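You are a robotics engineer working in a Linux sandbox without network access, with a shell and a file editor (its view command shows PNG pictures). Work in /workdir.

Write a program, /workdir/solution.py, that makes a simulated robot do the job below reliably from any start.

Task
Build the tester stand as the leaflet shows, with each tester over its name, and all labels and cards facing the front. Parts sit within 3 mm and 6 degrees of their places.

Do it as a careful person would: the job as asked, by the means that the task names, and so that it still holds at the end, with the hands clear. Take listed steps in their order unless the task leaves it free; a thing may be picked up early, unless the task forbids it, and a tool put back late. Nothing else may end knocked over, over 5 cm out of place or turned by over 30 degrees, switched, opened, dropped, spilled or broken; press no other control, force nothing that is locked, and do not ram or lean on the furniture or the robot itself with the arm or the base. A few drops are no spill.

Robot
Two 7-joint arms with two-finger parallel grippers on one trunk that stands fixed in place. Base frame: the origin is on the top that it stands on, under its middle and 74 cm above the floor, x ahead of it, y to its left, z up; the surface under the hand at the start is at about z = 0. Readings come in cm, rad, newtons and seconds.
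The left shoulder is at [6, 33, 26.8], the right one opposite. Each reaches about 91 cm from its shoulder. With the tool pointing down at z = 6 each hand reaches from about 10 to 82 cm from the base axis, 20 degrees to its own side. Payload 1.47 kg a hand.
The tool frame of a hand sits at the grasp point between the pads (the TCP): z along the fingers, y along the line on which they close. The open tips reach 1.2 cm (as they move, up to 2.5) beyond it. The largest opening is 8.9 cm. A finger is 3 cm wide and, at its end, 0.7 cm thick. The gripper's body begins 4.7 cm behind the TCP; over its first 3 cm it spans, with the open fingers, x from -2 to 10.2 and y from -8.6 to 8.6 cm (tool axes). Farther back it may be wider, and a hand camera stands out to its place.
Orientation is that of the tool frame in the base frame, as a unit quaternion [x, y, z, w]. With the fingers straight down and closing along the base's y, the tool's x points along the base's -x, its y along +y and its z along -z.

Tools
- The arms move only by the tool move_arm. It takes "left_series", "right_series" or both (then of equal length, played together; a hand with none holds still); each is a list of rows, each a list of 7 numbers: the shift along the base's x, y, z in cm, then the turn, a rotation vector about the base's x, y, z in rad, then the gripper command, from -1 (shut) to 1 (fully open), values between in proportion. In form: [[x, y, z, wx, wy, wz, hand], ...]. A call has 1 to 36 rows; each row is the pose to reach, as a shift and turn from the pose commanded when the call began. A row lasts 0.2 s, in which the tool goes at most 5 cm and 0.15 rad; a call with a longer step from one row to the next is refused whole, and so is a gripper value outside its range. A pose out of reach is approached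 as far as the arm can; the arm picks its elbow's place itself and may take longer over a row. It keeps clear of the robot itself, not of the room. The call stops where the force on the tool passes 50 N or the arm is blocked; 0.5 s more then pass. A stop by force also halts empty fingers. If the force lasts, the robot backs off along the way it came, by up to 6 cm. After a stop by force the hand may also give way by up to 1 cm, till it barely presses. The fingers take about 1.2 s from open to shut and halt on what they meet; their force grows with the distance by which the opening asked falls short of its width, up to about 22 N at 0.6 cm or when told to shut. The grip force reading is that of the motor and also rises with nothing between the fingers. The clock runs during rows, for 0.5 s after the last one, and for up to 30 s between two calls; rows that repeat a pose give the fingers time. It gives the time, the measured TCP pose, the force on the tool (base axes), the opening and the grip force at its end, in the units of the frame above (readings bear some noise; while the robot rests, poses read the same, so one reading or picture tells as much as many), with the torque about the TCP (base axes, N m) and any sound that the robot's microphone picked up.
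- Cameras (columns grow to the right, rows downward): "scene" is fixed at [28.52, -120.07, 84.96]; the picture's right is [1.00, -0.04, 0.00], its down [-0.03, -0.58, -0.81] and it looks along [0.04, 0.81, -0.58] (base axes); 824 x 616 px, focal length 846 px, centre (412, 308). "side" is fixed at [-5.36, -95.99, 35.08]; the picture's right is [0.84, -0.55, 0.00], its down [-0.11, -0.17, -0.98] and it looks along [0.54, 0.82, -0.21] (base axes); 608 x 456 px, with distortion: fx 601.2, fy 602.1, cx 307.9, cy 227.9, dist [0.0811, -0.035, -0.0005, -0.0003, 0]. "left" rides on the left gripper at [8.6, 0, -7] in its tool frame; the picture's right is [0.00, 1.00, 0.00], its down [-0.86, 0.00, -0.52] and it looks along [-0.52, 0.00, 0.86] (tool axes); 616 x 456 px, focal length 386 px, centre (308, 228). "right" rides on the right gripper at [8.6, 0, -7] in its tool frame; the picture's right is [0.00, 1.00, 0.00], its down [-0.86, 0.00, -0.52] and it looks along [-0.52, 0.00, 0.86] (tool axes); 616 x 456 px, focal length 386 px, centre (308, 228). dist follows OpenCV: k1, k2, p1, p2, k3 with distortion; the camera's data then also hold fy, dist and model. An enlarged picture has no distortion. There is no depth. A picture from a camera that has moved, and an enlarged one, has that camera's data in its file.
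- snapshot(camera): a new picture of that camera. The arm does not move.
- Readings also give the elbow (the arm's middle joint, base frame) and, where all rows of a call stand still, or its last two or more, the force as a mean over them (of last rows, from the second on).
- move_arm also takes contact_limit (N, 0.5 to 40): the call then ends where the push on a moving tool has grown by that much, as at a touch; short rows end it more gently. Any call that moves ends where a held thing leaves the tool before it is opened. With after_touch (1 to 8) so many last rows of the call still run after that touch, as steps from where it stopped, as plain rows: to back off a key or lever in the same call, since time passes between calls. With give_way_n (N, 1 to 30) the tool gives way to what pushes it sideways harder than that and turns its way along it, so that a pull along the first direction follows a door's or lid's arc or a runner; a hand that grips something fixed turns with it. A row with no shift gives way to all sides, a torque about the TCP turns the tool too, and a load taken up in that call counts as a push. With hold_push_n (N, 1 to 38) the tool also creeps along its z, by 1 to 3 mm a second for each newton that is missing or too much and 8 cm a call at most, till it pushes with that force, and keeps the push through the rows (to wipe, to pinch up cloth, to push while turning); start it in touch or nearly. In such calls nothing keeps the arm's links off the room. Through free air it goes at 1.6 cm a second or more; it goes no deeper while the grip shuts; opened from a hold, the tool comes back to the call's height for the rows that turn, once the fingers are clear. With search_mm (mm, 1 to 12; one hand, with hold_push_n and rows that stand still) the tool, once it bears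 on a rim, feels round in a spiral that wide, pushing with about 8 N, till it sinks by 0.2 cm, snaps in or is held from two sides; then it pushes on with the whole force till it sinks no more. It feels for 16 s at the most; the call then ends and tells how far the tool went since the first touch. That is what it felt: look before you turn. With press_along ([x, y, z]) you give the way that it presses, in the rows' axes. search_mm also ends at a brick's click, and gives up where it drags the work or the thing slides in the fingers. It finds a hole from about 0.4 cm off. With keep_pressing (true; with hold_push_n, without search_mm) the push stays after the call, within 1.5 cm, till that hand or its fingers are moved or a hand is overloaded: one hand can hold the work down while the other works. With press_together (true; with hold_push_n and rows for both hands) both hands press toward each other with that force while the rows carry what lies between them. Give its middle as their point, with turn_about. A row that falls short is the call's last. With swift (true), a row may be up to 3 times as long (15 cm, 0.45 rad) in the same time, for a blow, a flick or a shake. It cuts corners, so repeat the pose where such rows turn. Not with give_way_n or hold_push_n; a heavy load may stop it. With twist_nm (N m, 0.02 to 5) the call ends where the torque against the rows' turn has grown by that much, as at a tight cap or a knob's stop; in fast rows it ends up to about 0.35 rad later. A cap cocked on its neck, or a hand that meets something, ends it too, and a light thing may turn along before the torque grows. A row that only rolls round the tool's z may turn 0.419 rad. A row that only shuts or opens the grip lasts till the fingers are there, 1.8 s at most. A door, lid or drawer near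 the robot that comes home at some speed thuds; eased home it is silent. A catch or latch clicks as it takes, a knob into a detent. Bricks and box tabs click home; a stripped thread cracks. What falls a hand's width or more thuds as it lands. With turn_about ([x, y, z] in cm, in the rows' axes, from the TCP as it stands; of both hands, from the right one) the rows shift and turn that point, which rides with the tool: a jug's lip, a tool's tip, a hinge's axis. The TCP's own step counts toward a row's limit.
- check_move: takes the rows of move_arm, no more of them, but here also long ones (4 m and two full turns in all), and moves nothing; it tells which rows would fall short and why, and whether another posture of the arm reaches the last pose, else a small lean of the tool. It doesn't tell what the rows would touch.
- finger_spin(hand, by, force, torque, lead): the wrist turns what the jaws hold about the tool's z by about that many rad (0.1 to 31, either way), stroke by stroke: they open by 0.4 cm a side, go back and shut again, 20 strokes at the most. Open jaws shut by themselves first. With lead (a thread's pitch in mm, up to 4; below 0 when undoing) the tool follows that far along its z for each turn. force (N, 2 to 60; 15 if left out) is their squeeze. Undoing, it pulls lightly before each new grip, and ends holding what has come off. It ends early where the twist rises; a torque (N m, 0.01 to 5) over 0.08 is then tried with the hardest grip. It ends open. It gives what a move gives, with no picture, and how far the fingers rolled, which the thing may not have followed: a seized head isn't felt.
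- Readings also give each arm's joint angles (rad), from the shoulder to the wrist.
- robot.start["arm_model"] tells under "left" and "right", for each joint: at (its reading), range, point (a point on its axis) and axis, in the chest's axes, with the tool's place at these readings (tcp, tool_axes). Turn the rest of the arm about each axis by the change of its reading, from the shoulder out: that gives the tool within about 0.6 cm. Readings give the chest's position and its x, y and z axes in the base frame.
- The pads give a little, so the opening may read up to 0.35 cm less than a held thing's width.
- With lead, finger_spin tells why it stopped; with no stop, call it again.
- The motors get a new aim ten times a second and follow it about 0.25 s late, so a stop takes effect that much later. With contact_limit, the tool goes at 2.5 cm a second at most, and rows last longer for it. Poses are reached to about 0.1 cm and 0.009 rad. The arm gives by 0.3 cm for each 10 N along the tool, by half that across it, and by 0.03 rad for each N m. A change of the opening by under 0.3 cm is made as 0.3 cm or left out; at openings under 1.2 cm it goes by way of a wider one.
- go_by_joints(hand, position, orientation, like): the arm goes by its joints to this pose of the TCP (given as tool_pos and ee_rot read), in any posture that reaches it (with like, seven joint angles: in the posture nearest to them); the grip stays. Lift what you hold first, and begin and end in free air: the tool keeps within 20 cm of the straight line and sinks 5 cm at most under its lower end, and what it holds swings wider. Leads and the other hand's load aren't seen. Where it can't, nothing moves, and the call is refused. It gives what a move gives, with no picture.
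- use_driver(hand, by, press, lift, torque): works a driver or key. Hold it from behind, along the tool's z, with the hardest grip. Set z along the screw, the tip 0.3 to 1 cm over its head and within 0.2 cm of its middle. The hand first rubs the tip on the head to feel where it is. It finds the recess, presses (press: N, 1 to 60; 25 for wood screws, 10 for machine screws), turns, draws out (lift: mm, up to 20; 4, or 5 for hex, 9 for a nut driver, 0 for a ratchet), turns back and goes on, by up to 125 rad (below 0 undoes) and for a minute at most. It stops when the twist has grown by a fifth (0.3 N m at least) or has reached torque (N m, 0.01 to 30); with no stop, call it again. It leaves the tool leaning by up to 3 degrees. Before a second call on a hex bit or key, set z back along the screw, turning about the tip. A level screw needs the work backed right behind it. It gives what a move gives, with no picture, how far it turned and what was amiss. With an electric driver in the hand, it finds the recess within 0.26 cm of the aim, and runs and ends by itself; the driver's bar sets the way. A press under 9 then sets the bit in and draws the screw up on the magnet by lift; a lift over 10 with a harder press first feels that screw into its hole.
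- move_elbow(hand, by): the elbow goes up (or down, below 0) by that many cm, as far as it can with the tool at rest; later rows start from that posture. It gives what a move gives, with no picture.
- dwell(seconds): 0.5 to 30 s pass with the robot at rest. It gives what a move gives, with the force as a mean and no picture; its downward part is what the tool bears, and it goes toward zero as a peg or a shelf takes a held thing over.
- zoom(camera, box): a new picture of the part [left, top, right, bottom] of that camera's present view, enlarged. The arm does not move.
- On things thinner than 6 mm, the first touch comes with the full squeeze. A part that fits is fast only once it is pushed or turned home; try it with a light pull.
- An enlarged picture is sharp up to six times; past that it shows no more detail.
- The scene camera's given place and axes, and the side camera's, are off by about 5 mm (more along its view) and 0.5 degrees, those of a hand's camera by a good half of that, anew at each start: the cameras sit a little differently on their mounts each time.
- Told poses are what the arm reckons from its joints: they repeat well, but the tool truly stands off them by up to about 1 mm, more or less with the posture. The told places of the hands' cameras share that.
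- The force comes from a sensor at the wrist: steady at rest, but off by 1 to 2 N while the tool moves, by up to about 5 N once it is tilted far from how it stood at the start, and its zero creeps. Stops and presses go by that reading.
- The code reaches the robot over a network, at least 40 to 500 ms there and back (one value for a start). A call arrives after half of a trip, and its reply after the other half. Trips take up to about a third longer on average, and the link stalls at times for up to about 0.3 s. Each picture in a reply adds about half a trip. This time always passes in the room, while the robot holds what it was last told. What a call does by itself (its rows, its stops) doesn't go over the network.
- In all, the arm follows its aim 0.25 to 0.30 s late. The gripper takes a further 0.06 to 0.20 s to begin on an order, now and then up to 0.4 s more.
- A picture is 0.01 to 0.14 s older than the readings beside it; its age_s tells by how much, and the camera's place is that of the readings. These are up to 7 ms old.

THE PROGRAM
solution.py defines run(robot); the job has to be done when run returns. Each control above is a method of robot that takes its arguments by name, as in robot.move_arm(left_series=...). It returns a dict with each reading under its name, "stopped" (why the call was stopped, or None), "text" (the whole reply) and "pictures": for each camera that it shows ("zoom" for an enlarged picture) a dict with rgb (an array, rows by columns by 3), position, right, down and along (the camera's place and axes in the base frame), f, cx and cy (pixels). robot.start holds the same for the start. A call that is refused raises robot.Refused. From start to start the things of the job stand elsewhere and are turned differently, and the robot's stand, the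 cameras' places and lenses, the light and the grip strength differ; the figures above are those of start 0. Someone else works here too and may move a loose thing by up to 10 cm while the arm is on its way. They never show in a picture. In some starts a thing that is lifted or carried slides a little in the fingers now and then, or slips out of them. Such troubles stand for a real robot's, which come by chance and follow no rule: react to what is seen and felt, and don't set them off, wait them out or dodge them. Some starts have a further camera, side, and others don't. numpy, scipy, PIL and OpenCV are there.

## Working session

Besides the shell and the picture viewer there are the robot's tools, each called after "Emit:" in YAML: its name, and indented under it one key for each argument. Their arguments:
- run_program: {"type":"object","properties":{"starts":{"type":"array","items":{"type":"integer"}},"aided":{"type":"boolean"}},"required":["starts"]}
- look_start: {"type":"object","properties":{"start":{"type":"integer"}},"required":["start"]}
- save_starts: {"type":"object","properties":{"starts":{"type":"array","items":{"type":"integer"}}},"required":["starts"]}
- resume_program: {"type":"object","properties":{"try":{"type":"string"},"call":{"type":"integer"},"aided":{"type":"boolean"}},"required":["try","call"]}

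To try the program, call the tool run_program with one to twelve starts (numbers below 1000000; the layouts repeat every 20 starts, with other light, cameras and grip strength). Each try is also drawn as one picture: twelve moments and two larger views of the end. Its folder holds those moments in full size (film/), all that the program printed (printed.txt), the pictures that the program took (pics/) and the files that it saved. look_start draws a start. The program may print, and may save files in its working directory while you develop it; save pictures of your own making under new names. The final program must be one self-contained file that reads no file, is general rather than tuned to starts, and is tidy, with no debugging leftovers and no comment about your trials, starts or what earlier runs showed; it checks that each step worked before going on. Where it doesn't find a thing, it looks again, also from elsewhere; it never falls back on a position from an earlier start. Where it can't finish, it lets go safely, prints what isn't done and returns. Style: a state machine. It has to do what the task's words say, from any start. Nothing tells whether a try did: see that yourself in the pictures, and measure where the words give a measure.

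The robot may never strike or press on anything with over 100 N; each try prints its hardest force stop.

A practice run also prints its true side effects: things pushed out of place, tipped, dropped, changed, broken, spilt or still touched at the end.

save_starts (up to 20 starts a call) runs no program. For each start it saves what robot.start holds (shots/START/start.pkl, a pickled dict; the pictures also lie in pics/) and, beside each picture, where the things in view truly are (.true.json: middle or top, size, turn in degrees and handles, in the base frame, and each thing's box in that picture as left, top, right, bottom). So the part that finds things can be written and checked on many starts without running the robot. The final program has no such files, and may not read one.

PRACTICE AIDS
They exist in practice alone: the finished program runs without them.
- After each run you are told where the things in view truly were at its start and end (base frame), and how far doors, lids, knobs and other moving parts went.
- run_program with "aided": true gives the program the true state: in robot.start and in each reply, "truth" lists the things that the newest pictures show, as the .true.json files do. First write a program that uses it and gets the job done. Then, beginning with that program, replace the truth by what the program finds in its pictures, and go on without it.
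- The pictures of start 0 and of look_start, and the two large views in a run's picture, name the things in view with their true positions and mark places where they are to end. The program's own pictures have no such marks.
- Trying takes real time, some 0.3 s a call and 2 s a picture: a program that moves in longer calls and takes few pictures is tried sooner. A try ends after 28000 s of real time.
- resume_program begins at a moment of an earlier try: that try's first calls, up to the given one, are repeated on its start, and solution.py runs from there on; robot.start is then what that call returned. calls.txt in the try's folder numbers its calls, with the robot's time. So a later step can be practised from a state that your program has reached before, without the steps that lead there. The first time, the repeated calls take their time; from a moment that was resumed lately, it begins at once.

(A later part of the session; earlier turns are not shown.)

```bash
cd /workdir; cat src/d_fit.py src/e_parts.py
```

```text
# ---------------------------------------------------------------- fitting shapes to pictures

class Placed:
    """Anything whose pose T can be estimated: a thing, a camera's mount or an arm's error."""

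    def __init__(self, T=None, shape=None):
        self.T = np.eye(4) if T is None else T
        self.shape = shape

    def hides(self, points, eye, margin):
        back = inverse(self.T)
        return self.shape.hides(carry(back, points), carry(back, eye), margin)


class Mount(Placed):
    """How a camera truly sits on its hand and, once it is calibrated, how it renders white."""

    def __init__(self):
        super().__init__()
        self.white = None


class View:
    """One picture, the pose of its camera and the parts of the robot that may hide things."""

    def __init__(self, picture, side, mount=None, error=None, limbs=()):
        self.rgb, self.side = np.asarray(picture["rgb"], np.float32), side
        self.f, self.centre = picture["f"], np.array([picture["cx"], picture["cy"]]) - 0.5
        self.size = np.array(self.rgb.shape[1::-1])
        axes = np.column_stack([picture[key] for key in ("right", "down", "along")])
        self.told = pose(picture["position"], Rotation.from_matrix(axes).as_matrix())
        self.mount, self.error, self.limbs = mount or Mount(), error or Placed(), list(limbs)
        self.blurs = {}

    @property
    def camera(self):
        return self.error.T @ self.told @ self.mount.T

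    @property
    def eye(self):
        return self.camera[:3, 3]

    def project(self, points):
        """Pixels and depths of points in the base frame."""
        local = carry(inverse(self.camera), points)
        depth = np.maximum(local[..., 2], 1e-3)
        return self.centre + self.f * local[..., :2] / depth[..., None], depth

    def rays(self, pixels):
        flat = (np.asarray(pixels, float) - self.centre) / self.f
        return np.concatenate([flat, np.ones_like(flat[..., :1])], axis=-1) @ self.camera[:3, :3].T

    def within(self, pixels, border=0.0):
        return np.all((pixels >= border) & (pixels <= self.size - 1 - border), axis=-1)

    def blurred(self, sigma):
        sigma = 0.7 * 2 ** max(0, round(np.log2(sigma / 0.7)))
        if sigma not in self.blurs:
            self.blurs[sigma] = cv2.GaussianBlur(self.rgb, (0, 0), sigma)
        return self.blurs[sigma]

    def slope(self, points):
        """How the pixels of points change with their places: n x 2 x 3."""
        pixels, depth = self.project(points)
        axes = self.camera[:3, :3].T
        return (self.f * axes[:2] - (pixels - self.centre)[..., None] * axes[2]) / depth[:, None, None]


def sample(image, pixels):
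    flat = np.asarray(pixels, np.float32).reshape(-1, 2)
    padded = np.zeros((len(flat) // 1024 + 1, 1024, 2), np.float32)
    padded.reshape(-1, 2)[:len(flat)] = flat
    values = cv2.remap(image, padded, None, cv2.INTER_LINEAR, borderMode=cv2.BORDER_REPLICATE)
    return values.reshape(-1, *image.shape[2:])[:len(flat)].reshape(pixels.shape[:-1] + image.shape[2:])


class EdgeMatch:
    """The edges that a picture shows near the contour of a thing, up to reach (cm) away."""

    TAPS, PEAKS = 29, 4

    def __init__(self, view, thing, reach, others):
        self.view, self.thing = view, thing
        eye = view.eye
        local, across, weight = thing.shape.contour(carry(inverse(thing.T), eye), view.f)
        points = carry(thing.T, local)
        pixels, depth = view.project(points)
        keep = view.within(pixels, 4) & (depth > 3)
        for other in view.limbs + [other for other in others if other is not thing]:
            keep[keep] = ~other.hides(points[keep], eye, 0.06)
        self.local, self.weight, self.pixels, self.whole = local[keep], weight[keep], pixels[keep], weight.sum()
        self.scale = view.f / depth[keep]
        if len(self.local):
            self.normal = unit((across[keep] @ thing.T[:3, :3].T @ view.camera[:3, :3])[:, :2])
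            self.find_peaks(reach)

    def find_peaks(self, reach):
        half = self.TAPS // 2
        self.span = np.maximum(reach * self.scale, 2.0)
        step = np.maximum(self.span / (half - 2), 0.5)
        sideways = self.normal[:, ::-1] * [1, -1] * np.maximum(0.04 * self.scale, 0.7)[:, None]
        offsets = np.arange(-half, half + 1) * step[:, None]
        line = self.pixels[:, None] + offsets[..., None] * self.normal[:, None]
        image = self.view.blurred(0.7 * np.median(step))
        profile = np.mean([sample(image, line + k * sideways[:, None]) for k in range(-2, 3)], axis=0)
        change = np.linalg.norm(profile[:, 2:] - profile[:, :-2], axis=-1) / np.minimum(step, 1)[:, None]
        change /= np.sqrt(np.maximum(profile[:, 1:-1].mean(axis=-1), 30) / 130)
        before, middle, after = change[:, :-2], change[:, 1:-1], change[:, 2:]
        peak = (middle > before) & (middle >= after) & self.view.within(line[:, 2:-2], 1)
        best = np.argsort(-middle * peak, axis=1)[:, :self.PEAKS]
        before, middle, after, peak, offsets = (np.take_along_axis(v, best, 1) for v in (
            before, middle, after, peak, offsets[:, 2:-2]))
        bend = np.minimum(before - 2 * middle + after, -1e-6)
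        self.found = offsets + step[:, None] * np.clip(0.5 * (before - after) / bend, -0.5, 0.5)
        floor = np.maximum(7.0, 0.25 * middle[:, :1])
        self.belief = peak * middle ** 3 / (middle ** 3 + floor ** 3)

    def gaps(self, width):
        """For each point, the way (px) to its likely edge and the trust in that edge."""
        points = carry(self.thing.T, self.local)
        way = self.found - dot(self.view.project(points)[0] - self.pixels, self.normal)[:, None]
        odds = self.belief * np.exp(-0.5 * (way / width[:, None]) ** 2)
        total = odds.sum(axis=1)
        return points, dot(odds, way) / np.maximum(total, 1e-9), total / (total + 0.15)


def fit(views, things, free, reaches=(0.6, 0.3, 0.15, 0.1), others=()):
    """Adjusts the poses in free till the things' contours lie on the pictures' edges.

    free maps each pose holder to its likely error (3 shifts in cm, 3 turns in degrees), in its
    own frame or, given as a pair, in another frame. Returns the remaining errors likewise.
    """
    holders = list(free)
    frames = [free[h][1] if isinstance(free[h], tuple) and len(free[h]) == 2 else h.T for h in holders]
    spreads = [free[h][0] if isinstance(free[h], tuple) and len(free[h]) == 2 else free[h] for h in holders]
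    units = np.tile([1, 1, 1] + [np.pi / 180] * 3, len(holders))
    prior = np.diag((np.maximum(np.concatenate(spreads), 1e-4) * units) ** -2.0)
    starts = [inverse(frame) @ holder.T for frame, holder in zip(frames, holders)]
    x, normal = np.zeros(len(prior)), prior
    for reach in reaches:
        matches = [EdgeMatch(view, thing, reach, [*things, *others]) for view in views for thing in things]
        for share in (0.6, 0.45, 0.3, 0.22, 0.22):
            normal, pull = prior.copy(), -prior @ x
            for match in matches:
                if not len(match.local):
                    continue
                view, width = match.view, np.maximum(share * match.span, 0.7)
                points, way, trust = match.gaps(width)
                slope = np.einsum("ni,nij->nj", match.normal, view.slope(points))
                rows = np.zeros((len(points), len(x)))
                for holder, sign, outer in ((match.thing, 1, np.eye(4)), (view.error, -1, np.eye(4)),
                                            (view.mount, -1, view.error.T @ view.told)):
                    if holder in free:
                        i = 6 * holders.index(holder)
                        frame = outer @ frames[i // 6] @ pose(x[i:i + 3])
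                        rows[:, i:i + 3] = sign * slope @ frame[:3, :3]
                        rows[:, i + 3:i + 6] = sign * np.cross(points - frame[:3, 3], slope) @ frame[:3, :3]
                weight = trust * match.weight / (1.0 + (0.03 * match.scale) ** 2 + width ** 2)
                normal += rows.T @ (rows * weight[:, None])
                pull += rows.T @ (way * weight)
            x += np.linalg.solve(normal, pull)
            for i, holder in enumerate(holders):
                holder.T = frames[i] @ twist(x[6 * i:6 * i + 6]) @ starts[i]
    errors = np.sqrt(np.diag(np.linalg.inv(normal))) / units
    return {holder: errors[6 * i:6 * i + 6] for i, holder in enumerate(holders)}


def tally(views, thing, others, slack=0.05):
    """How much of a thing's contour lies on edges, how much of it is visible and how much there is."""
    got = visible = whole = 0.0
    for view in views:
        match = EdgeMatch(view, thing, 3 * slack, others)
        whole += match.whole
        if len(match.local):
            close = np.abs(match.found) < np.maximum(slack * match.scale, 1.0)[:, None]
            got += match.weight @ np.minimum(1.5 * (match.belief * close).max(axis=1), 1)
            visible += match.weight.sum()
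    return got, visible, whole


def support(views, thing, others=(), slack=0.05, least=0.0):
    """The share of a thing's visible contour that lies on edges; the least share of it counts as visible."""
    got, visible, whole = tally(views, thing, others, slack)
    return got / max(visible, least * whole, 10.0)


def evidence(views, thing, others):
    """How much more of a thing's visible contour lies on edges than off them."""
    got, visible, _ = tally(views, thing, others)
    return 2 * got - visible


def is_clear(view, thing, others):
    """Whether a picture has a good part of a thing's place in sight."""
    _, visible, whole = tally([view], thing, others)
    return visible > 0.4 * whole


def best_fit(views, thing, tries, others, enough):
    """Fits a thing from each try (pose, likely error, reaches) till one is good enough. Returns the best support."""
    best, best_pose = 0.0, thing.T
    for thing.T, spread, reaches in tries:
        fit(views, [thing], {thing: spread}, reaches, others)
        score = support(views, thing, others)
        if score > best + 0.02:
            best, best_pose = score, thing.T
        if best > enough:
            break
    thing.T = best_pose
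    return best


# ---------------------------------------------------------------- the kit

STAND_TOP = 2.4
BACK_ROW, MIDDLE_ROW, FRONT_ROW = 4.23, -0.19, -4.4
SOCKET_X, POCKET_X = 9.18, 7.22
CHAMFER = 0.125
TOUCH_SPAN = 1.5
FINGERS_DOWN = pose(turn=[[0, -1, 0], [-1, 0, 0], [0, 0, -1]])

# Colours as shares of the stand's white.
SLATE, GOLD, YELLOW, PLUM = (0.32, 0.38, 0.44), (0.76, 0.61, 0.27), (0.75, 0.64, 0.17), (0.23, 0.11, 0.17)
WINE, BROWN, SKY, WHITE = (0.29, 0.13, 0.16), (0.5, 0.35, 0.24), (0.31, 0.4, 0.48), (0.72, 0.73, 0.74)
ORANGE, GREEN, PAPER, SHEEN = (0.53, 0.29, 0.17), (0.27, 0.37, 0.34), (0.64, 0.61, 0.55), (0.98, 1.02, 1.12)


@dataclass
class Grasp:
    """The tool's pose in a part's frame, the width between the pads and how much it is disliked."""
    tool: np.ndarray
    width: float
    cost: float

    @property
    def approach_opening(self):
        return round(min(self.width + 1.8, OPEN), 1)

    @property
    def release_opening(self):
        return round(self.width + 1.0, 1)


class Touch(Grasp):
    """The two fingertips, width apart, set on a part's upper face to drag it."""

    approach_opening = release_opening = property(lambda self: self.width)


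def grasps(widths, points, bite, leans):
    """Pinches at the given points, bite cm up the pads, leaning about the line on which they close.

    widths maps the hand's turn (0: its camera in front) to the part's width there and a cost.
    A point is an offset from the part's axis toward the camera, a height and a cost.
    """
    found = []
    for (turn, (width, cost)), (offset, height, extra), lean in itertools.product(widths.items(), points, leans):
        tool = spin(EZ, turn) @ shift(0, -offset, height) @ spin(EX, lean) @ FINGERS_DOWN @ shift(z=bite - finger_tip(width))
        found.append(Grasp(tool, width, cost + extra + abs(lean) / 40))
    return found


def low_grasps(shape, widths, height):
    """Pinches for a part that lies on its side, with the fingers' ends just above the floor."""
    found = []
    leans = [lean * way for lean in (45, 60, 90, 115, 135) for way in (1, -1)]
    for (turn, width), lean, gap in itertools.product(widths.items(), leans, (0.4, 0.6, 0.8)):
        below_axis = shape.bounds[1][1 if turn % 180 == 0 else 0] - gap
        bite = (below_axis - 1.5 * abs(np.cos(np.radians(lean)))) / abs(np.sin(np.radians(lean)))
        if below_axis > 0.09:
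            found += grasps({turn: width}, [(0, height, 3 * gap)], bite, [lean])
    return found


def upended(height):
    """The turn that swaps a part's foot and top."""
    return shift(z=height) @ spin(EX, 180)


def both_ways(width, depth, depth_cost):
    return {0: (width, 0), 180: (width, 0), 90: (depth, depth_cost), 270: (depth, depth_cost)}


class Thing(Placed):
    """Something in the room, with the latest pictures that showed it where it is now.

    colours maps each colour that it has to the range of heights at which it shows.
    """

    reversible = False

    def __init__(self, name, shape, T=None, colours=()):
        super().__init__(T, shape)
        self.name, self.known, self.views = name, False, []
        self.colours = colours if isinstance(colours, dict) else dict.fromkeys(colours, (-np.inf, np.inf))
        self.corners = box_corners(*shape.bounds)
        self.height = shape.bounds[1][2]

    def skin(self):
        return self.shape.hull()

    @property
    def fallen(self):
        return bool(tilt(self.T) > 20)

    def middle(self):
        return carry(self.T, EZ * self.height / 2)

    def paint(self, T, points):
        """Each colour that it has at a pose, and at which of the points (in its own frame) that may show."""
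        return [(colour, (points[:, 2] >= low) & (points[:, 2] < high)) for colour, (low, high) in self.colours.items()]

    def displacement(self, A, B):
        """How far the thing's corners at one pose are from its corners at another."""
        gaps = np.linalg.norm(carry(A, self.corners)[:, None] - carry(B, self.corners), axis=-1)
        alike = self.reversible | (self.corners[:, None, 2] == self.corners[:, 2])
        return np.where(alike, gaps, np.inf).min(axis=1).max()


class Part(Thing):
    """A thing with a seat in the stand's frame, which it enters at the height of the mouth.

    label gives the half width and the range of heights of the writing on its front, if it has one.
    It is let go drop above its seat. The low holds are for when it has fallen over;
    then it is easily taken for being turned by one of the lookalikes.
    """

    def __init__(self, name, shape, seat, mouth, holds, colours=(), label=None, drop=0.0, low_holds=(), lookalikes=()):
        super().__init__(name, shape, colours=colours)
        self.seat, self.depth, self.grasps = pose(seat), mouth - seat[2], holds
        self.label, self.drop, self.low_grasps, self.lookalikes = label, drop, list(low_holds), lookalikes
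        self.stands_alone = bool(self.corners[-1, 1] > 0.5)
        self.on_stand = None

    @property
    def seated(self):
        return self.on_stand is not None

    def flanks(self):
        """The directions, in its frame, that can point up when it lies on its side."""
        return [EY, -EY] + [EX, -EX] * (self.stands_alone and isinstance(self.shape, Blocks))

    def touches(self):
        """Ways to set the fingertips, one behind the other along the part, on the face that it turns up."""
        size, up = np.ptp(self.corners, axis=0), uppermost(self.T)
        along = max((axis for axis in np.eye(3) if not axis @ up), key=lambda axis: axis @ size)
        for share, way, lean in itertools.product((0, -0.22, 0.22), (1, -1), (0, -20, 20, -40, 40)):
            point = EZ * self.height / 2 + share * size * along
            near = self.skin[np.abs((self.skin - point) @ along) < 1.7] - point
            face = pose(point + up * (near @ up).max(), np.column_stack([np.cross(way * along, -up), way * along, -up]))
            tip = shift(1.5 * np.sign(lean), 0, -finger_tip(TOUCH_SPAN))
            yield Touch(face @ spin(EY, lean) @ tip, TOUCH_SPAN, 2 * abs(share) + abs(lean) / 40)

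    def label_points(self, face, count):
        """A grid on the front (face 1) or back (face -1), where the writing would be."""
        half_width, low, high = self.label
        x, z = np.meshgrid(np.linspace(-half_width, half_width, count), np.linspace(low, high, count))
        return np.stack([x, -face * self.shape.face_depth(x, z), z], axis=-1)


class Post(Part):
    """Both its ends are alike. It mirrors its surroundings, so it has a colour only when it lies under the lights."""

    reversible = True

    def paint(self, T, points):
        return [(SHEEN, np.ones(len(points), bool))] if 50 < tilt(T) < 130 else []


def make_stand():
    shape = Blocks().add_box((22.4, 11.2, STAND_TOP), radius=0.13, foot_weight=0.1)
    for side in (-1, 1):
        shape.add_square_hole((side * SOCKET_X, BACK_ROW, STAND_TOP), (1.66, 1.46), CHAMFER)
    shape.add_square_hole((0, MIDDLE_ROW, STAND_TOP), (5.92, 4.52), CHAMFER)
    shape.add_square_hole((0, FRONT_ROW, STAND_TOP), (7.19, 0.29), CHAMFER)
    shape.add_oval_hole((-POCKET_X, MIDDLE_ROW, STAND_TOP), (4.08, 2.35), 2.68, CHAMFER)
    shape.add_oval_hole((POCKET_X, MIDDLE_ROW, STAND_TOP), (4.43, 2.67), 3.18, CHAMFER)
    return Thing("stand", shape)


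def make_card_board():
    """The board with the holders, less the edges at its back, which the header card hides."""
    shape = Blocks().add_box((20, 17, 0.8), radius=0.15, foot_weight=0.1)
    for size, at in (((18.9, 1.76, 3.0), (0, 6.22)), ((8.2, 1.8, 1.3), (0, -5.8)),
                     ((2.8, 2.6, 2.1), (-6.5, -0.5)), ((2.8, 2.6, 2.1), (6.5, -0.5))):
        shape.add_box(size, (*at, 0.8), 0.12, weight=0.1 if size[0] > 10 else 0.3, foot_weight=0.1)
    shape.edges = shape.edges[shape.edges[:, 1] < 4.5]
    return Thing("card board", shape, colours=[SLATE])


def make_tester_board():
    return Thing("tester board", Blocks().add_box((18, 17, 0.6), radius=0.15, foot_weight=0.1), colours=[SLATE])


def make_backdrop():
    """The space behind the work that the hands keep out of, for the sake of what stands there."""
    shape = Blocks()
    shape.boxes = [(np.array([x, -90, -1]), np.array([70, 90, z]))
                   for x, z in ((1.5, 7.2), (6, 11.8), (10, 15), (12.5, 19), (15.5, 23), (18.5, 27))]
    return Thing("backdrop", shape)


def make_trunk():
    shape = Blocks().add_box((10.6, 10.6, 7.9)).add_box((19.4, 5.4, 2.2), (-2.4, 0, 7.9))
    for z in range(10, 40, 3):
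        shape.add_box((6.0, 4.6, 3.0), (-0.5 * (z - 8), 0, z))
    return Thing("trunk", shape)


def make_post(name, side):
    shape = Blocks().add_box((0.56, 0.42, 10), weight=0.5, foot_weight=1)
    for flange in (-1, 1):
        shape.add_box((1.6, 0.49, 10), (0, flange * 0.455, 0), 0.08, foot_weight=1)
    widths = both_ways(1.6, 1.4, 0.3)
    holds = grasps(widths, [(0, 8.2, 0)], 1.7, (0, 15, -15, 30, -30, 45, -45, 60, -60))
    low_holds = [grasp for height in (5.5, 7.5, 9.0) for grasp in low_grasps(shape, widths, height)]
    return Post(name, shape, (side * SOCKET_X, BACK_ROW, 0.4), STAND_TOP, holds,
                low_holds=low_holds, lookalikes=[spin(EZ, 90)])


def make_header():
    shape = Blocks().add_box((17.6, 0.3, 17.0))
    shape.add_line(np.array([-8.8, -0.15, 0.5]), np.array([8.8, -0.15, 0.5]), -EY, -EY)
    holds = grasps({90: (0.3, 0), 270: (0.3, 0)}, [(0, 15.0, 0)], 2.0, (0, -12, 12, -24))
    return Part("header card", shape, (0, BACK_ROW, STAND_TOP), 10.6, holds, [PLUM, PAPER], (6.0, 12.4, 16.2))


def make_ticket():
    shape = Blocks().add_box((7.0, 0.2, 3.8), foot_weight=1)
    holds = [grasp for x in (2.4, -2.4, 2.8, -2.8, 3.1, -3.1) for grasp in grasps(
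        {90: (0.2, 0), 270: (0.2, 0)}, [(x, 3.3, x * x / 12)], 0.6, np.sign(x) * np.array([7, 10, 12, 15, 18, 22]))]
    return Part("price ticket", shape, (0, FRONT_ROW, 1.2), STAND_TOP, holds, [YELLOW, PAPER], (2.6, 1.9, 3.4), 0.7)


def make_plinth():
    shape = Blocks().add_box((5.8, 4.4, 3.2), radius=0.16, foot_weight=0.7)
    shape.add_oval_hole((0, 0, 3.2), (4.13, 2.645), 2.7, CHAMFER)
    widths = both_ways(5.8, 4.4, 0)
    holds = grasps(widths, [(0, 2.3, 0), (0, 2.7, 0.3)], 0.9, (0, 11, 15, -15, 22, 30, -30, 45, -45))
    holds += grasps(widths, [(0.8, 2.7, 0.5)], 0.9, (7,))
    low_holds = grasps(widths, [(0, 1.6, 0)], 0.9, (90, -90)) + grasps(widths, [(0, 0.7, 0)], 0.9, (135, -135, 180))
    return Part("plinth", shape, (0, MIDDLE_ROW, 1.6), STAND_TOP, holds, [GOLD],
                low_holds=low_holds, lookalikes=[upended(3.2)])


def make_tester(name, shape, body, cap, seat, mouth, hold_height):
    def widths(height):
        return both_ways(*np.round(2 * np.max(list(shape.half_widths(height + np.linspace(-1.4, 1.4, 9))), axis=1), 1), 0)

    leans = (0, 12, 15, -15, 20, 25, 30, -30, 35, -38, 45, -45, 60, -60)
    holds = grasps(widths(hold_height), [(0, hold_height, 0)], 1.7, leans)
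    low_holds = [grasp for height in np.linspace(1.5, hold_height, 4) for grasp in low_grasps(shape, widths(height), height)]
    colours = {body: (0, shape.cap_from), cap: (shape.cap_from, np.inf)}
    label = (1.0, 0.3 * shape.bounds[1][2], 0.58 * shape.bounds[1][2])
    return Part(name, shape, seat, mouth, holds, colours, label, low_holds=low_holds)


NIGHT_LOTION = Bottle([(0, 1.77, 1.06), (0.12, 1.86, 1.14), (0.4, 1.93, 1.21), (1.5, 1.99, 1.24), (5.0, 2.02, 1.25),
                       (6.6, 2.0, 1.25), (7.4, 1.96, 1.23), (7.9, 1.87, 1.2), (8.25, 1.68, 1.19), (8.55, 1.33, 1.12),
                       (8.75, 1.07, 1.07), (10.45, 1.02, 1.02), (10.55, 1.0, 1.0), (10.6, 0.88, 0.88)], 2.62, 8.72, 2.0)
HAND_LOTION = Bottle([(0, 1.78, 0.91), (0.12, 1.88, 1.0), (0.4, 1.94, 1.07), (1.5, 1.96, 1.11), (3.0, 1.94, 1.09),
                      (4.2, 1.85, 1.08), (5.4, 1.83, 1.06), (6.6, 1.85, 1.02), (7.4, 1.9, 1.0), (8.0, 1.94, 1.02),
                      (8.6, 1.79, 1.0), (9.2, 1.57, 0.97), (9.53, 1.35, 0.96), (9.65, 1.11, 0.8), (9.72, 0.44, 0.28)],
                     2.62, 7.88, 2.3)
FOOT_TALC = Bottle([(0, 1.88, 0.99), (0.12, 2.07, 1.18), (0.4, 2.16, 1.28), (1.3, 2.12, 1.28), (2.5, 2.06, 1.27),
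                    (3.3, 1.93, 1.19), (4.1, 1.8, 1.14), (4.8, 1.71, 1.11), (5.4, 1.72, 1.1), (6.0, 1.93, 1.19),
                    (6.6, 2.05, 1.29), (8.27, 2.03, 1.29), (8.4, 1.95, 1.21), (8.47, 0.58, 0.43)], 2.84, 6.56, 2.23)


class Kit:
    """The things of the job; parts lists them in the order of the leaflet's steps."""

    def __init__(self):
        self.stand, self.card_board, self.tester_board = make_stand(), make_card_board(), make_tester_board()
        self.backdrop, self.trunk = make_backdrop(), make_trunk()
        self.posts = [make_post("right post", 1), make_post("left post", -1)]
        self.header, self.plinth, self.ticket = make_header(), make_plinth(), make_ticket()
        self.testers = [
            make_tester("night lotion", NIGHT_LOTION, WINE, BROWN, (0, MIDDLE_ROW, 3.3), 4.8, 6.3),
            make_tester("foot talc", FOOT_TALC, SKY, WHITE, (POCKET_X, MIDDLE_ROW, 0.9), STAND_TOP, 7.3),
            make_tester("hand lotion", HAND_LOTION, ORANGE, GREEN, (-POCKET_X, MIDDLE_ROW, 0.9), STAND_TOP, 7.6)]
        self.parts = [*self.posts, self.header, self.plinth, *self.testers, self.ticket]
        self.holders = {self.posts[0]: shift(6.5, -0.5, 0.8), self.posts[1]: shift(-6.5, -0.5, 0.8),
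                        self.header: shift(0, 6.22, 0.8), self.ticket: shift(0, -5.8, 0.8)}

    def things(self, *but):
        return [thing for thing in (self.stand, self.card_board, self.tester_board, *self.parts)
                if thing.known and thing not in but]

    def obstacles(self, *but):
        bases = [carry(base.T, base.corners) for base in self.things(*self.parts)]
        self.backdrop.T = shift(max((corners[:, 0].max() for corners in bases), default=38.0))
        return self.things(*but) + [self.backdrop, self.trunk]

    def home(self, part):
        return self.card_board if part in self.holders else self.tester_board

    def likely_place(self, thing):
        if isinstance(thing, Part) and self.home(thing).known:
            return self.home(thing).middle()
        board = self.home(thing) if isinstance(thing, Part) else thing
        return np.array([27.0, {self.stand: 0, self.card_board: 26, self.tester_board: -24}[board], 0])

    def floor(self, thing, places):
        """The heights of the tops that a thing would rest on with its middle over the places."""
        heights = np.zeros(np.shape(places)[:-1])
        for base in self.things(*self.parts) if isinstance(thing, Part) else ():
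            top = base.shape.boxes[0][1]
            heights = np.where(np.all(np.abs(carry(inverse(base.T), places)[..., :2]) < top[:2], axis=-1), top[2], heights)
        return heights

    def set_on_floor(self, thing, T):
        """A pose moved up or down till the thing rests on the top below its middle."""
        return raised(T, self.floor(thing, carry(T, EZ * thing.height / 2)) - carry(T, thing.skin)[:, 2].min())

    def laid_flat(self, thing, T):
        """The pose nearest to a given one at which a thing rests on a face."""
        about = pose(carry(T, EZ * thing.height / 2))
        return self.set_on_floor(thing, about @ turn_onto(T[:3, :3] @ uppermost(T), EZ) @ inverse(about) @ T)

    def has_room(self, thing):
        """Whether a fallen thing's pose is possible, in that it does not reach deep into another thing."""
        core = carry(thing.T, thing.skin)
        return not thing.fallen or all(other.shape.distance(carry(inverse(other.T), core)).min() > -0.4
                                       for other in self.things(thing))

    def sockets(self, part):
        """The poses that a holder or the stand would give a part."""
        kin = [part] + [post for post in self.posts if part in self.posts and post is not part]
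        return ([self.card_board.T @ self.holders[p] for p in kin if p in self.holders and self.card_board.known]
                + [self.stand.T @ p.seat for p in kin if p in self.parts and self.stand.known])

    def mates(self, part):
        """The parts that take a part up."""
        return {self.header: self.posts, self.testers[0]: [self.plinth]}.get(part, [])

    def seat_line(self, part, like):
        """The seat of a part, the same way round as a given pose, under the mouth as that really is."""
        seat = self.stand.T @ part.seat
        mates = [mate for mate in self.mates(part) if mate.seated]
        if mates:
            tops = np.array([carry(mate.T, EZ * mate.height) for mate in mates])
            seat[:2, 3] = tops.mean(axis=0)[:2]
            if len(tops) == 2:
                across = carry(inverse(seat), tops[0]) - carry(inverse(seat), tops[1])
                seat = seat @ spin(EZ, np.degrees(np.arctan(across[1] / across[0])))
        return seat if seat[:3, 0] @ like[:3, 0] > 0 else seat @ spin(EZ, 180)

    def follow_stand(self):
        for part in self.parts:
            if part.seated:
                part.T = self.stand.T @ part.on_stand
```

```bash
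cd /workdir; cat src/f_robot.py src/g_find.py
```

```text
# ---------------------------------------------------------------- the robot

SIDES = ("left", "right")
ROWS_PER_CALL = 36
ELBOW_HEIGHT = 50.0
DRAG_PUSH = 3.0
BRISK, GENTLE = (4.0, 7.5), (1.3, 4.5)
HOME_POSTURE = np.radians([30, -40, -35, 114, -22, 100, -121])


class Trouble(Exception):
    """A step did not work as meant."""


def other(side):
    return SIDES[1 - SIDES.index(side)]


def wrapped(degrees):
    return (degrees + 180) % 360 - 180


def hand_yaw(tool):
    """The hand's turn about the vertical; 0 with its camera toward the robot."""
    return np.degrees(np.arctan2(-tool[0, 1], tool[1, 1]))


def hand_pose(at, yaw=0.0, lean=0.0):
    return pose(at) @ spin(EZ, yaw - 90) @ spin(EX, lean) @ FINGERS_DOWN


@dataclass
class Leg:
    """A straight move of the tool, during which it turns about the vertical by the given angle."""
    start: np.ndarray
    end: np.ndarray
    turn: float = 0.0

    def poses(self, shares):
        rest = step_between(self.start, pose(self.end[:3, 3], (spin(EZ, -self.turn) @ self.end)[:3, :3]))
        poses = [stepped(self.start, share * rest) for share in shares]
        for share, T in zip(shares, poses):
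            T[:3, :3] = spin(EZ, share * self.turn)[:3, :3] @ T[:3, :3]
        return poses

    def count(self, cm, degrees):
        rest = apart(self.start, spin(EZ, -self.turn) @ self.end)[1]
        return int(max(apart(self.start, self.end)[0] / cm, (abs(self.turn) + rest) / degrees)) + 1

    def even(self, cm, degrees):
        count = self.count(cm, degrees)
        return self.poses(np.arange(1, count + 1) / count)

    def eased(self, cm, degrees):
        count = self.count(cm, degrees)
        pace = np.minimum(1, (1 + np.minimum(np.arange(count + 2), np.arange(count + 2)[::-1])) / 3)
        return self.poses(np.cumsum(pace) / pace.sum()) + [self.end]


class Rig:
    """The two arms and their cameras."""

    def __init__(self, robot):
        self.robot, self.reply = robot, robot.start
        self.opening = {side: OPEN for side in SIDES}
        self.mount = {side: Mount() for side in SIDES}
        self.lens, self.on_tool, self.shoulder, self.roll_sign = {}, {}, {}, {}
        for side in SIDES:
            self.lens[side] = View(robot.start["pictures"][side], side)
            self.on_tool[side] = inverse(self.tool(side)) @ self.lens[side].told
            model = robot.start["arm_model"][side]
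            self.shoulder[side] = np.add(robot.start["chest position"], model["point"][0])
            self.roll_sign[side] = -np.sign(np.dot(model["axis"][6], self.tool(side)[:3, 2]))

    def tool(self, side):
        return pose(self.reply[side + "_tool_pos"], Rotation.from_quat(self.reply[side + "_ee_rot"]).as_matrix())

    def home(self, side):
        return hand_pose((34, 1.45 * self.shoulder[side][1], 40), 60 * np.sign(self.shoulder[side][1]))

    def width(self, side):
        return float(np.clip(self.reply[side + "_grip_width"], 0, OPEN))

    def roll(self, side):
        return np.degrees(self.reply[side + "_joint angles"][6])

    def rows(self, side, start, poses):
        rows, last = [], np.zeros(3)
        for T in poses:
            step = step_between(start, T)
            options = step[3:] + 2 * np.pi * np.outer((0, -1, 1), unit(step[3:]))
            last = options[np.argmin(np.linalg.norm(options - last, axis=1))]
            rows.append([*map(float, step[:3]), *map(float, last), 2 * self.opening[side] / OPEN - 1])
        return rows

    def reaches(self, side, legs):
        poses = [T for leg in legs for T in leg.even(25, 50)]
        try:
            reply = self.robot.check_move(**{side + "_series": self.rows(side, self.tool(side), poses)})
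        except self.robot.Refused:
            return False
        return "fall short" not in reply["text"]

    def play(self, side, poses, **options):
        """Moves through the poses, one a row. Returns why the arm stopped early, or None."""
        start = self.tool(side)
        while poses:
            count = sum(1 for _ in itertools.takewhile(lambda T: apart(start, T)[1] < 165, poses[:ROWS_PER_CALL]))
            rows = self.rows(side, start, poses[:count])
            self.reply = self.robot.move_arm(**{side + "_series": rows}, **options)
            start, poses = poses[count - 1], poses[count:]
            if self.reply["stopped"]:
                return self.reply["stopped"]
            distance, angle = apart(start, self.tool(side))
            if distance > 0.8 or angle > 3:
                return "fell short"
        return None

    def follow(self, side, legs, pace=BRISK):
        stopped = self.play(side, [T for leg in legs for T in leg.eased(*pace)])
        sag = ELBOW_HEIGHT - self.reply[side + "_elbow"][2]
        if sag > 8 and not stopped:
            self.reply = self.robot.move_elbow(hand=side, by=float(sag))
        return stopped

    def weight(self, side):
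        return -self.reply[side + "_contact_force"][2]

    def feel(self, side, target, pace, force):
        """Goes straight to the target, pace cm a row, but no further than a touch."""
        return self.play(side, Leg(self.tool(side), target).even(pace, 3), contact_limit=force)

    def rub(self, side, target):
        """Goes level to the target with a light push downward, in short strokes, till something holds it back."""
        for stop in Leg(self.tool(side), target).even(2.5, 20):
            here = self.tool(side)
            self.play(side, Leg(here, raised(stop, here[2, 3] - stop[2, 3])).even(0.5, 4),
                      hold_push_n=DRAG_PUSH, press_along=[0, 0, -1])
            if self.reply["stopped"] or np.linalg.norm(self.reply[side + "_contact_force"][:2]) > 2 * DRAG_PUSH:
                break

    def in_home_posture(self, side):
        return np.abs(HOME_POSTURE - self.reply[side + "_joint angles"]).max() < 0.3

    def take_home_posture(self, side):
        """Goes home by the joints, which unwinds the wrist and lifts the elbow."""
        home = self.home(side)
        turn = Rotation.from_matrix(home[:3, :3]).as_quat()
        try:
            self.reply = self.robot.go_by_joints(
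                hand=side, position=home[:3, 3].tolist(), orientation=turn.tolist(), like=HOME_POSTURE.tolist())
        except self.robot.Refused as refusal:
            if apart(self.tool(side), home)[0] > 3:
                raise Trouble(f"the {side} arm can't get out of the way") from refusal

    def grip(self, side, opening):
        self.opening[side] = opening
        self.play(side, [self.tool(side)])

    def viewpoint(self, side, target, distance, yaw, lean, off_axis=0.0):
        """The tool pose at which the camera has the target that far away, off_axis degrees from its middle."""
        turn = hand_pose((0, 0, 0), yaw, lean)
        seen = carry(self.on_tool[side] @ spin(EX, off_axis), EZ * distance)
        return pose(target - carry(turn, seen)) @ turn

    def arm(self, side):
        shoulder = self.shoulder[side]
        return Arm([shoulder * (1, 1, 0), shoulder, self.reply[side + "_elbow"], carry(self.tool(side), -EZ * WRIST)])

    def view(self, side, picture, error):
        hands = [Placed(self.tool(s), gripper_shape(self.width(s), s != side)) for s in SIDES]
        return View(picture, side, self.mount[side], error, hands + [self.arm(s) for s in SIDES])

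    def snapshot(self, side, error=None):
        return self.view(side, self.robot.snapshot(camera=side)["pictures"][side], error)

    def close_up(self, side, points, margin=1.0, error=None):
        """An enlarged picture of what surrounds the points."""
        lens = self.lens[side]
        lens.told, lens.mount = self.tool(side) @ self.on_tool[side], self.mount[side]
        pixels, depth = lens.project(np.atleast_2d(points))
        pad = margin * lens.f / np.median(depth)
        low, high = np.clip([pixels.min(axis=0) - pad, pixels.max(axis=0) + pad], 0, lens.size)
        size = lens.size * np.clip(np.max((high - low) / lens.size), 1 / 6, 1)
        if size[0] > 0.9 * lens.size[0]:
            return self.snapshot(side, error)
        corner = np.clip((low + high - size) / 2, 0, lens.size - size)
        reply = self.robot.zoom(camera=side, box=[int(v) for v in (*corner, *(corner + size))])
        return self.view(side, reply["pictures"]["zoom"], error)


# ---------------------------------------------------------------- finding things

WORK_AREA = np.array([8.0, -62.0]), np.array([48.0, 62.0])
GRID, SEARCH_RADIUS = 0.5, 22.0
DIRECTIONS = 8
TIPS = (15, 30, 42, 54, 64, 73, 82, 90, 98, 107, 118, 135, 180)
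INKED, BLANK = 0.045, 0.025


def colour_match(rgb, colour):
    """How well shares of white match a colour, in light or shade."""
    level = np.maximum(rgb.max(axis=-1), 0.02)
    tint = np.linalg.norm(rgb / level[..., None] - np.divide(colour, max(colour)), axis=-1)
    return np.exp(-0.5 * ((tint / 0.14) ** 2 + (np.log(level / max(colour)) / 0.6) ** 2))


def in_sight(view, points, others):
    seen = view.within(view.project(points)[0], 2)
    for other in [*view.limbs, *others]:
        seen &= ~other.hides(points, view.eye, 0.05)
    return seen


def has_colours(views, thing, others):
    """Whether the pictures have a thing's colours where they should."""
    matches = []
    for view in views:
        local = thing.shape.surface(carry(inverse(thing.T), view.eye))
        local = local[in_sight(view, carry(thing.T, local), [other for other in others if isinstance(other, Part)])]
        paint = thing.paint(thing.T, local)
        if paint:
            rgb = sample(view.blurred(1.4), view.project(carry(thing.T, local))[0]) / view.mount.white
            matches += list(np.max([colour_match(rgb, colour) * shown for colour, shown in paint], axis=0))
    return len(matches) < 3 or np.mean(matches) > 0.25


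def direction_bins(normals):
    return np.arctan2(normals[..., 1], normals[..., 0]) / np.pi * DIRECTIONS


def edge_nearness(view, known):
    """For each direction, how near each pixel is to an edge across it that no known thing explains."""
    image = 16 * np.sqrt(cv2.GaussianBlur(view.rgb, (0, 0), 1.0))
    slopes = np.stack([cv2.Sobel(image, cv2.CV_32F, 1, 0), cv2.Sobel(image, cv2.CV_32F, 0, 1)])
    strongest = np.linalg.norm(slopes, axis=0).argmax(axis=-1)
    dx, dy = np.take_along_axis(slopes, strongest[None, ..., None], -1)[..., 0]
    edges = cv2.Canny(dx.astype(np.int16), dy.astype(np.int16), 10, 22, L2gradient=True)
    for thing in known:
        for pixel in EdgeMatch(view, thing, 0.2, known).pixels:
            cv2.circle(edges, [int(v + 0.5) for v in pixel], 2, 0, -1)
    direction, near = direction_bins(np.dstack([dx, dy])), []
    for k in range(DIRECTIONS):
        across = np.abs((direction - k + DIRECTIONS / 2) % DIRECTIONS - DIRECTIONS / 2) < 1
        distance = cv2.distanceTransform(np.uint8(~((edges > 0) & across)), cv2.DIST_L2, 3)
        near.append(np.exp(-0.5 * (np.minimum(distance, 20) / 2.5) ** 2))
    return np.array(near) - 0.4 * np.mean(near, axis=0)


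class Clues:
    """Rates how well one picture shows a thing at a pose T, moved by each of many shifts."""

    def __init__(self, view, thing, known):
        self.view, self.thing, self.nearness = view, thing, edge_nearness(view, known)
        self.match = functools.cache(lambda colour: colour_match(view.blurred(1.4) / view.mount.white, colour))

    def pixels(self, points, shifts):
        """Rows and columns of the shifted points, and which of them are in the picture."""
        camera = self.view.camera
        x, y, z = np.float32(carry(inverse(camera), points).T)[:, None] + np.float32(shifts @ camera[:3, :3]).T[..., None]
        scale = np.float32(self.view.f) / np.maximum(z, 1)
        column, row = ((v * scale + float(middle + 0.5)).astype(np.int32) for v, middle in zip((x, y), self.view.centre))
        inside = (column > 0) & (column < self.view.size[0]) & (row > 0) & (row < self.view.size[1])
        return row * inside, column * inside, inside

    def colour(self, T, shifts):
        local = self.thing.shape.surface(carry(inverse(T), self.view.eye))
        paint = self.thing.paint(T, local)
        if not paint:
            return np.ones(len(shifts))
        row, column, inside = self.pixels(carry(T, local), shifts)
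        likeness = np.max([self.match(colour)[row, column] * shown for colour, shown in paint], axis=0)
        return np.minimum(1, 1.5 * (likeness * inside).sum(axis=1) / max(len(local), 1))

    def outline(self, T, shifts):
        local, across, weight = self.thing.shape.contour(carry(inverse(T), self.view.eye), self.view.f)
        some = np.searchsorted(np.cumsum(weight), (np.arange(60) + 0.5) / 60 * weight.sum())
        direction = np.round(direction_bins(across[some] @ T[:3, :3].T @ self.view.camera[:3, :3])).astype(int)
        row, column, inside = self.pixels(carry(T, local[some]), shifts)
        return (self.nearness[direction % DIRECTIONS, row, column] * inside).mean(axis=1)


class Terrain:
    """The heights of what a part may come to rest on, or against, around a place."""

    CELL, CELLS = 0.25, 300

    def __init__(self, middle, things):
        self.middle, self.heights = middle[:2], np.zeros((self.CELLS, self.CELLS), np.float32)
        boxes = [carry(thing.T, box_corners(*box)) for thing in things for box in thing.shape.boxes]
        for corners in sorted(boxes, key=lambda corners: corners[:, 2].max()):
            outline = cv2.convexHull(self.cells(corners[:, :2] - self.middle) + self.CELLS // 2)
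            cv2.fillConvexPoly(self.heights, outline, float(corners[:, 2].max()))
        self.beside = cv2.dilate(self.heights, np.ones((5, 5), np.uint8))

    def cells(self, offsets):
        return np.round(offsets / self.CELL).astype(np.int32)

    def rests(self, thing, T, offsets):
        """Of the level offsets from a pose T, those at which a thing is at rest, each with the height for that."""
        skin = carry(T, thing.skin) - (*self.middle, 0)
        skin = skin[np.argsort(skin[:, 2])]
        tiles = np.round(skin[:, :2] / max(1.2, thing.height / 7))
        under = skin[np.unique(tiles, axis=0, return_index=True)[1]]
        index = ((self.cells(offsets) + self.CELLS // 2) @ [1, self.CELLS])[:, None] + self.cells(under[:, :2]) @ [1, self.CELLS]
        height = (self.heights.take(index) - np.float32(under[:, 2])).max(axis=1)
        touches = height[:, None] + np.float32(under[:, 2]) - self.beside.take(index) < 0.6
        along = under[:, :2] @ unit(T[:2, 2])
        steady = touches[:, along < 0.3].any(axis=1) & touches[:, along > -0.3].any(axis=1)
        return np.c_[offsets, height][steady]


def attitudes(thing, fallen):
    """The ways in which a thing may be turned, with its middle over the origin."""
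    if not isinstance(thing, Part):
        return [spin(EZ, yaw) for yaw in range(-132, -47, 3) if not fallen]
    if fallen:
        rolls = (0, 90)[:len(thing.flanks()) // 2]
        turns = [spin(EZ, yaw) @ spin(EX, tip) @ spin(EZ, roll)
                 for yaw, tip, roll in itertools.product(range(0, 360, 8), TIPS, rolls)
                 if tip <= 90 or not thing.reversible]
    else:
        turns = [spin(EZ, yaw) for yaw in range(0, 180, 12) if thing.stands_alone]
    return [turn @ shift(z=-thing.height / 2) for turn in turns]


def guesses(views, thing, kit, near, fallen):
    """The poses around a place at which the pictures seem to show a thing, the likeliest first."""
    known = kit.things(thing)
    clues, terrain = [Clues(view, thing, known) for view in views], Terrain(near, known)
    steps = np.arange(-SEARCH_RADIUS, SEARCH_RADIUS + GRID, GRID)
    offsets = np.array(list(itertools.product(steps, steps)))
    offsets = offsets[np.all((offsets + near[:2] > WORK_AREA[0]) & (offsets + near[:2] < WORK_AREA[1]), axis=1)]
    rated = []
    for T in (shift(*near[:2]) @ T for T in attitudes(thing, fallen)):
        shifts = terrain.rests(thing, T, offsets) if isinstance(thing, Part) else np.pad(offsets, ((0, 0), (0, 1)))
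        colour = np.mean([clue.colour(T, shifts) for clue in clues], axis=0)
        shifts, colour = shifts[colour > 0.35], colour[colour > 0.35]
        if len(shifts):
            scores = colour * np.mean([clue.outline(T, shifts) for clue in clues], axis=0)
            rated += [(scores[i], pose(shifts[i]) @ T) for i in np.argsort(-scores)[:6]]
    taken = []
    for score, T in sorted(rated, key=lambda entry: -entry[0]):
        if score > 0.15 and all(thing.displacement(T, other) > 0.9 for other in taken):
            taken.append(T)
            yield T


def ink(view, part, others):
    """The contrast of fine detail on the face that a part turns to the camera; None if it is hidden."""
    eye = carry(inverse(part.T), view.eye)
    points = carry(part.T, part.label_points(-np.sign(eye[1]), 64))
    seen = in_sight(view, points.reshape(-1, 3), others).reshape(64, 64)
    seen = cv2.erode(np.uint8(seen), np.ones((9, 9), np.uint8)) > 0
    if seen.mean() < 0.4 or abs(unit(eye - EZ * part.height / 2)[1]) < 0.15:
        return None
    face = np.log(sample(view.blurred(0.7), view.project(points)[0]).mean(axis=-1) + 10)
    detail = cv2.GaussianBlur(face, (0, 0), 1.2) - cv2.GaussianBlur(face, (0, 0), 1.2, sigmaY=5)
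    return np.percentile(np.abs(detail[seen]), 80)


def shows_print(view, part, others):
    """Whether the face that a part turns to the camera bears its writing; None if that is unclear."""
    contrast = ink(view, part, others)
    return None if contrast is None or BLANK < contrast < INKED else bool(contrast >= INKED)
```

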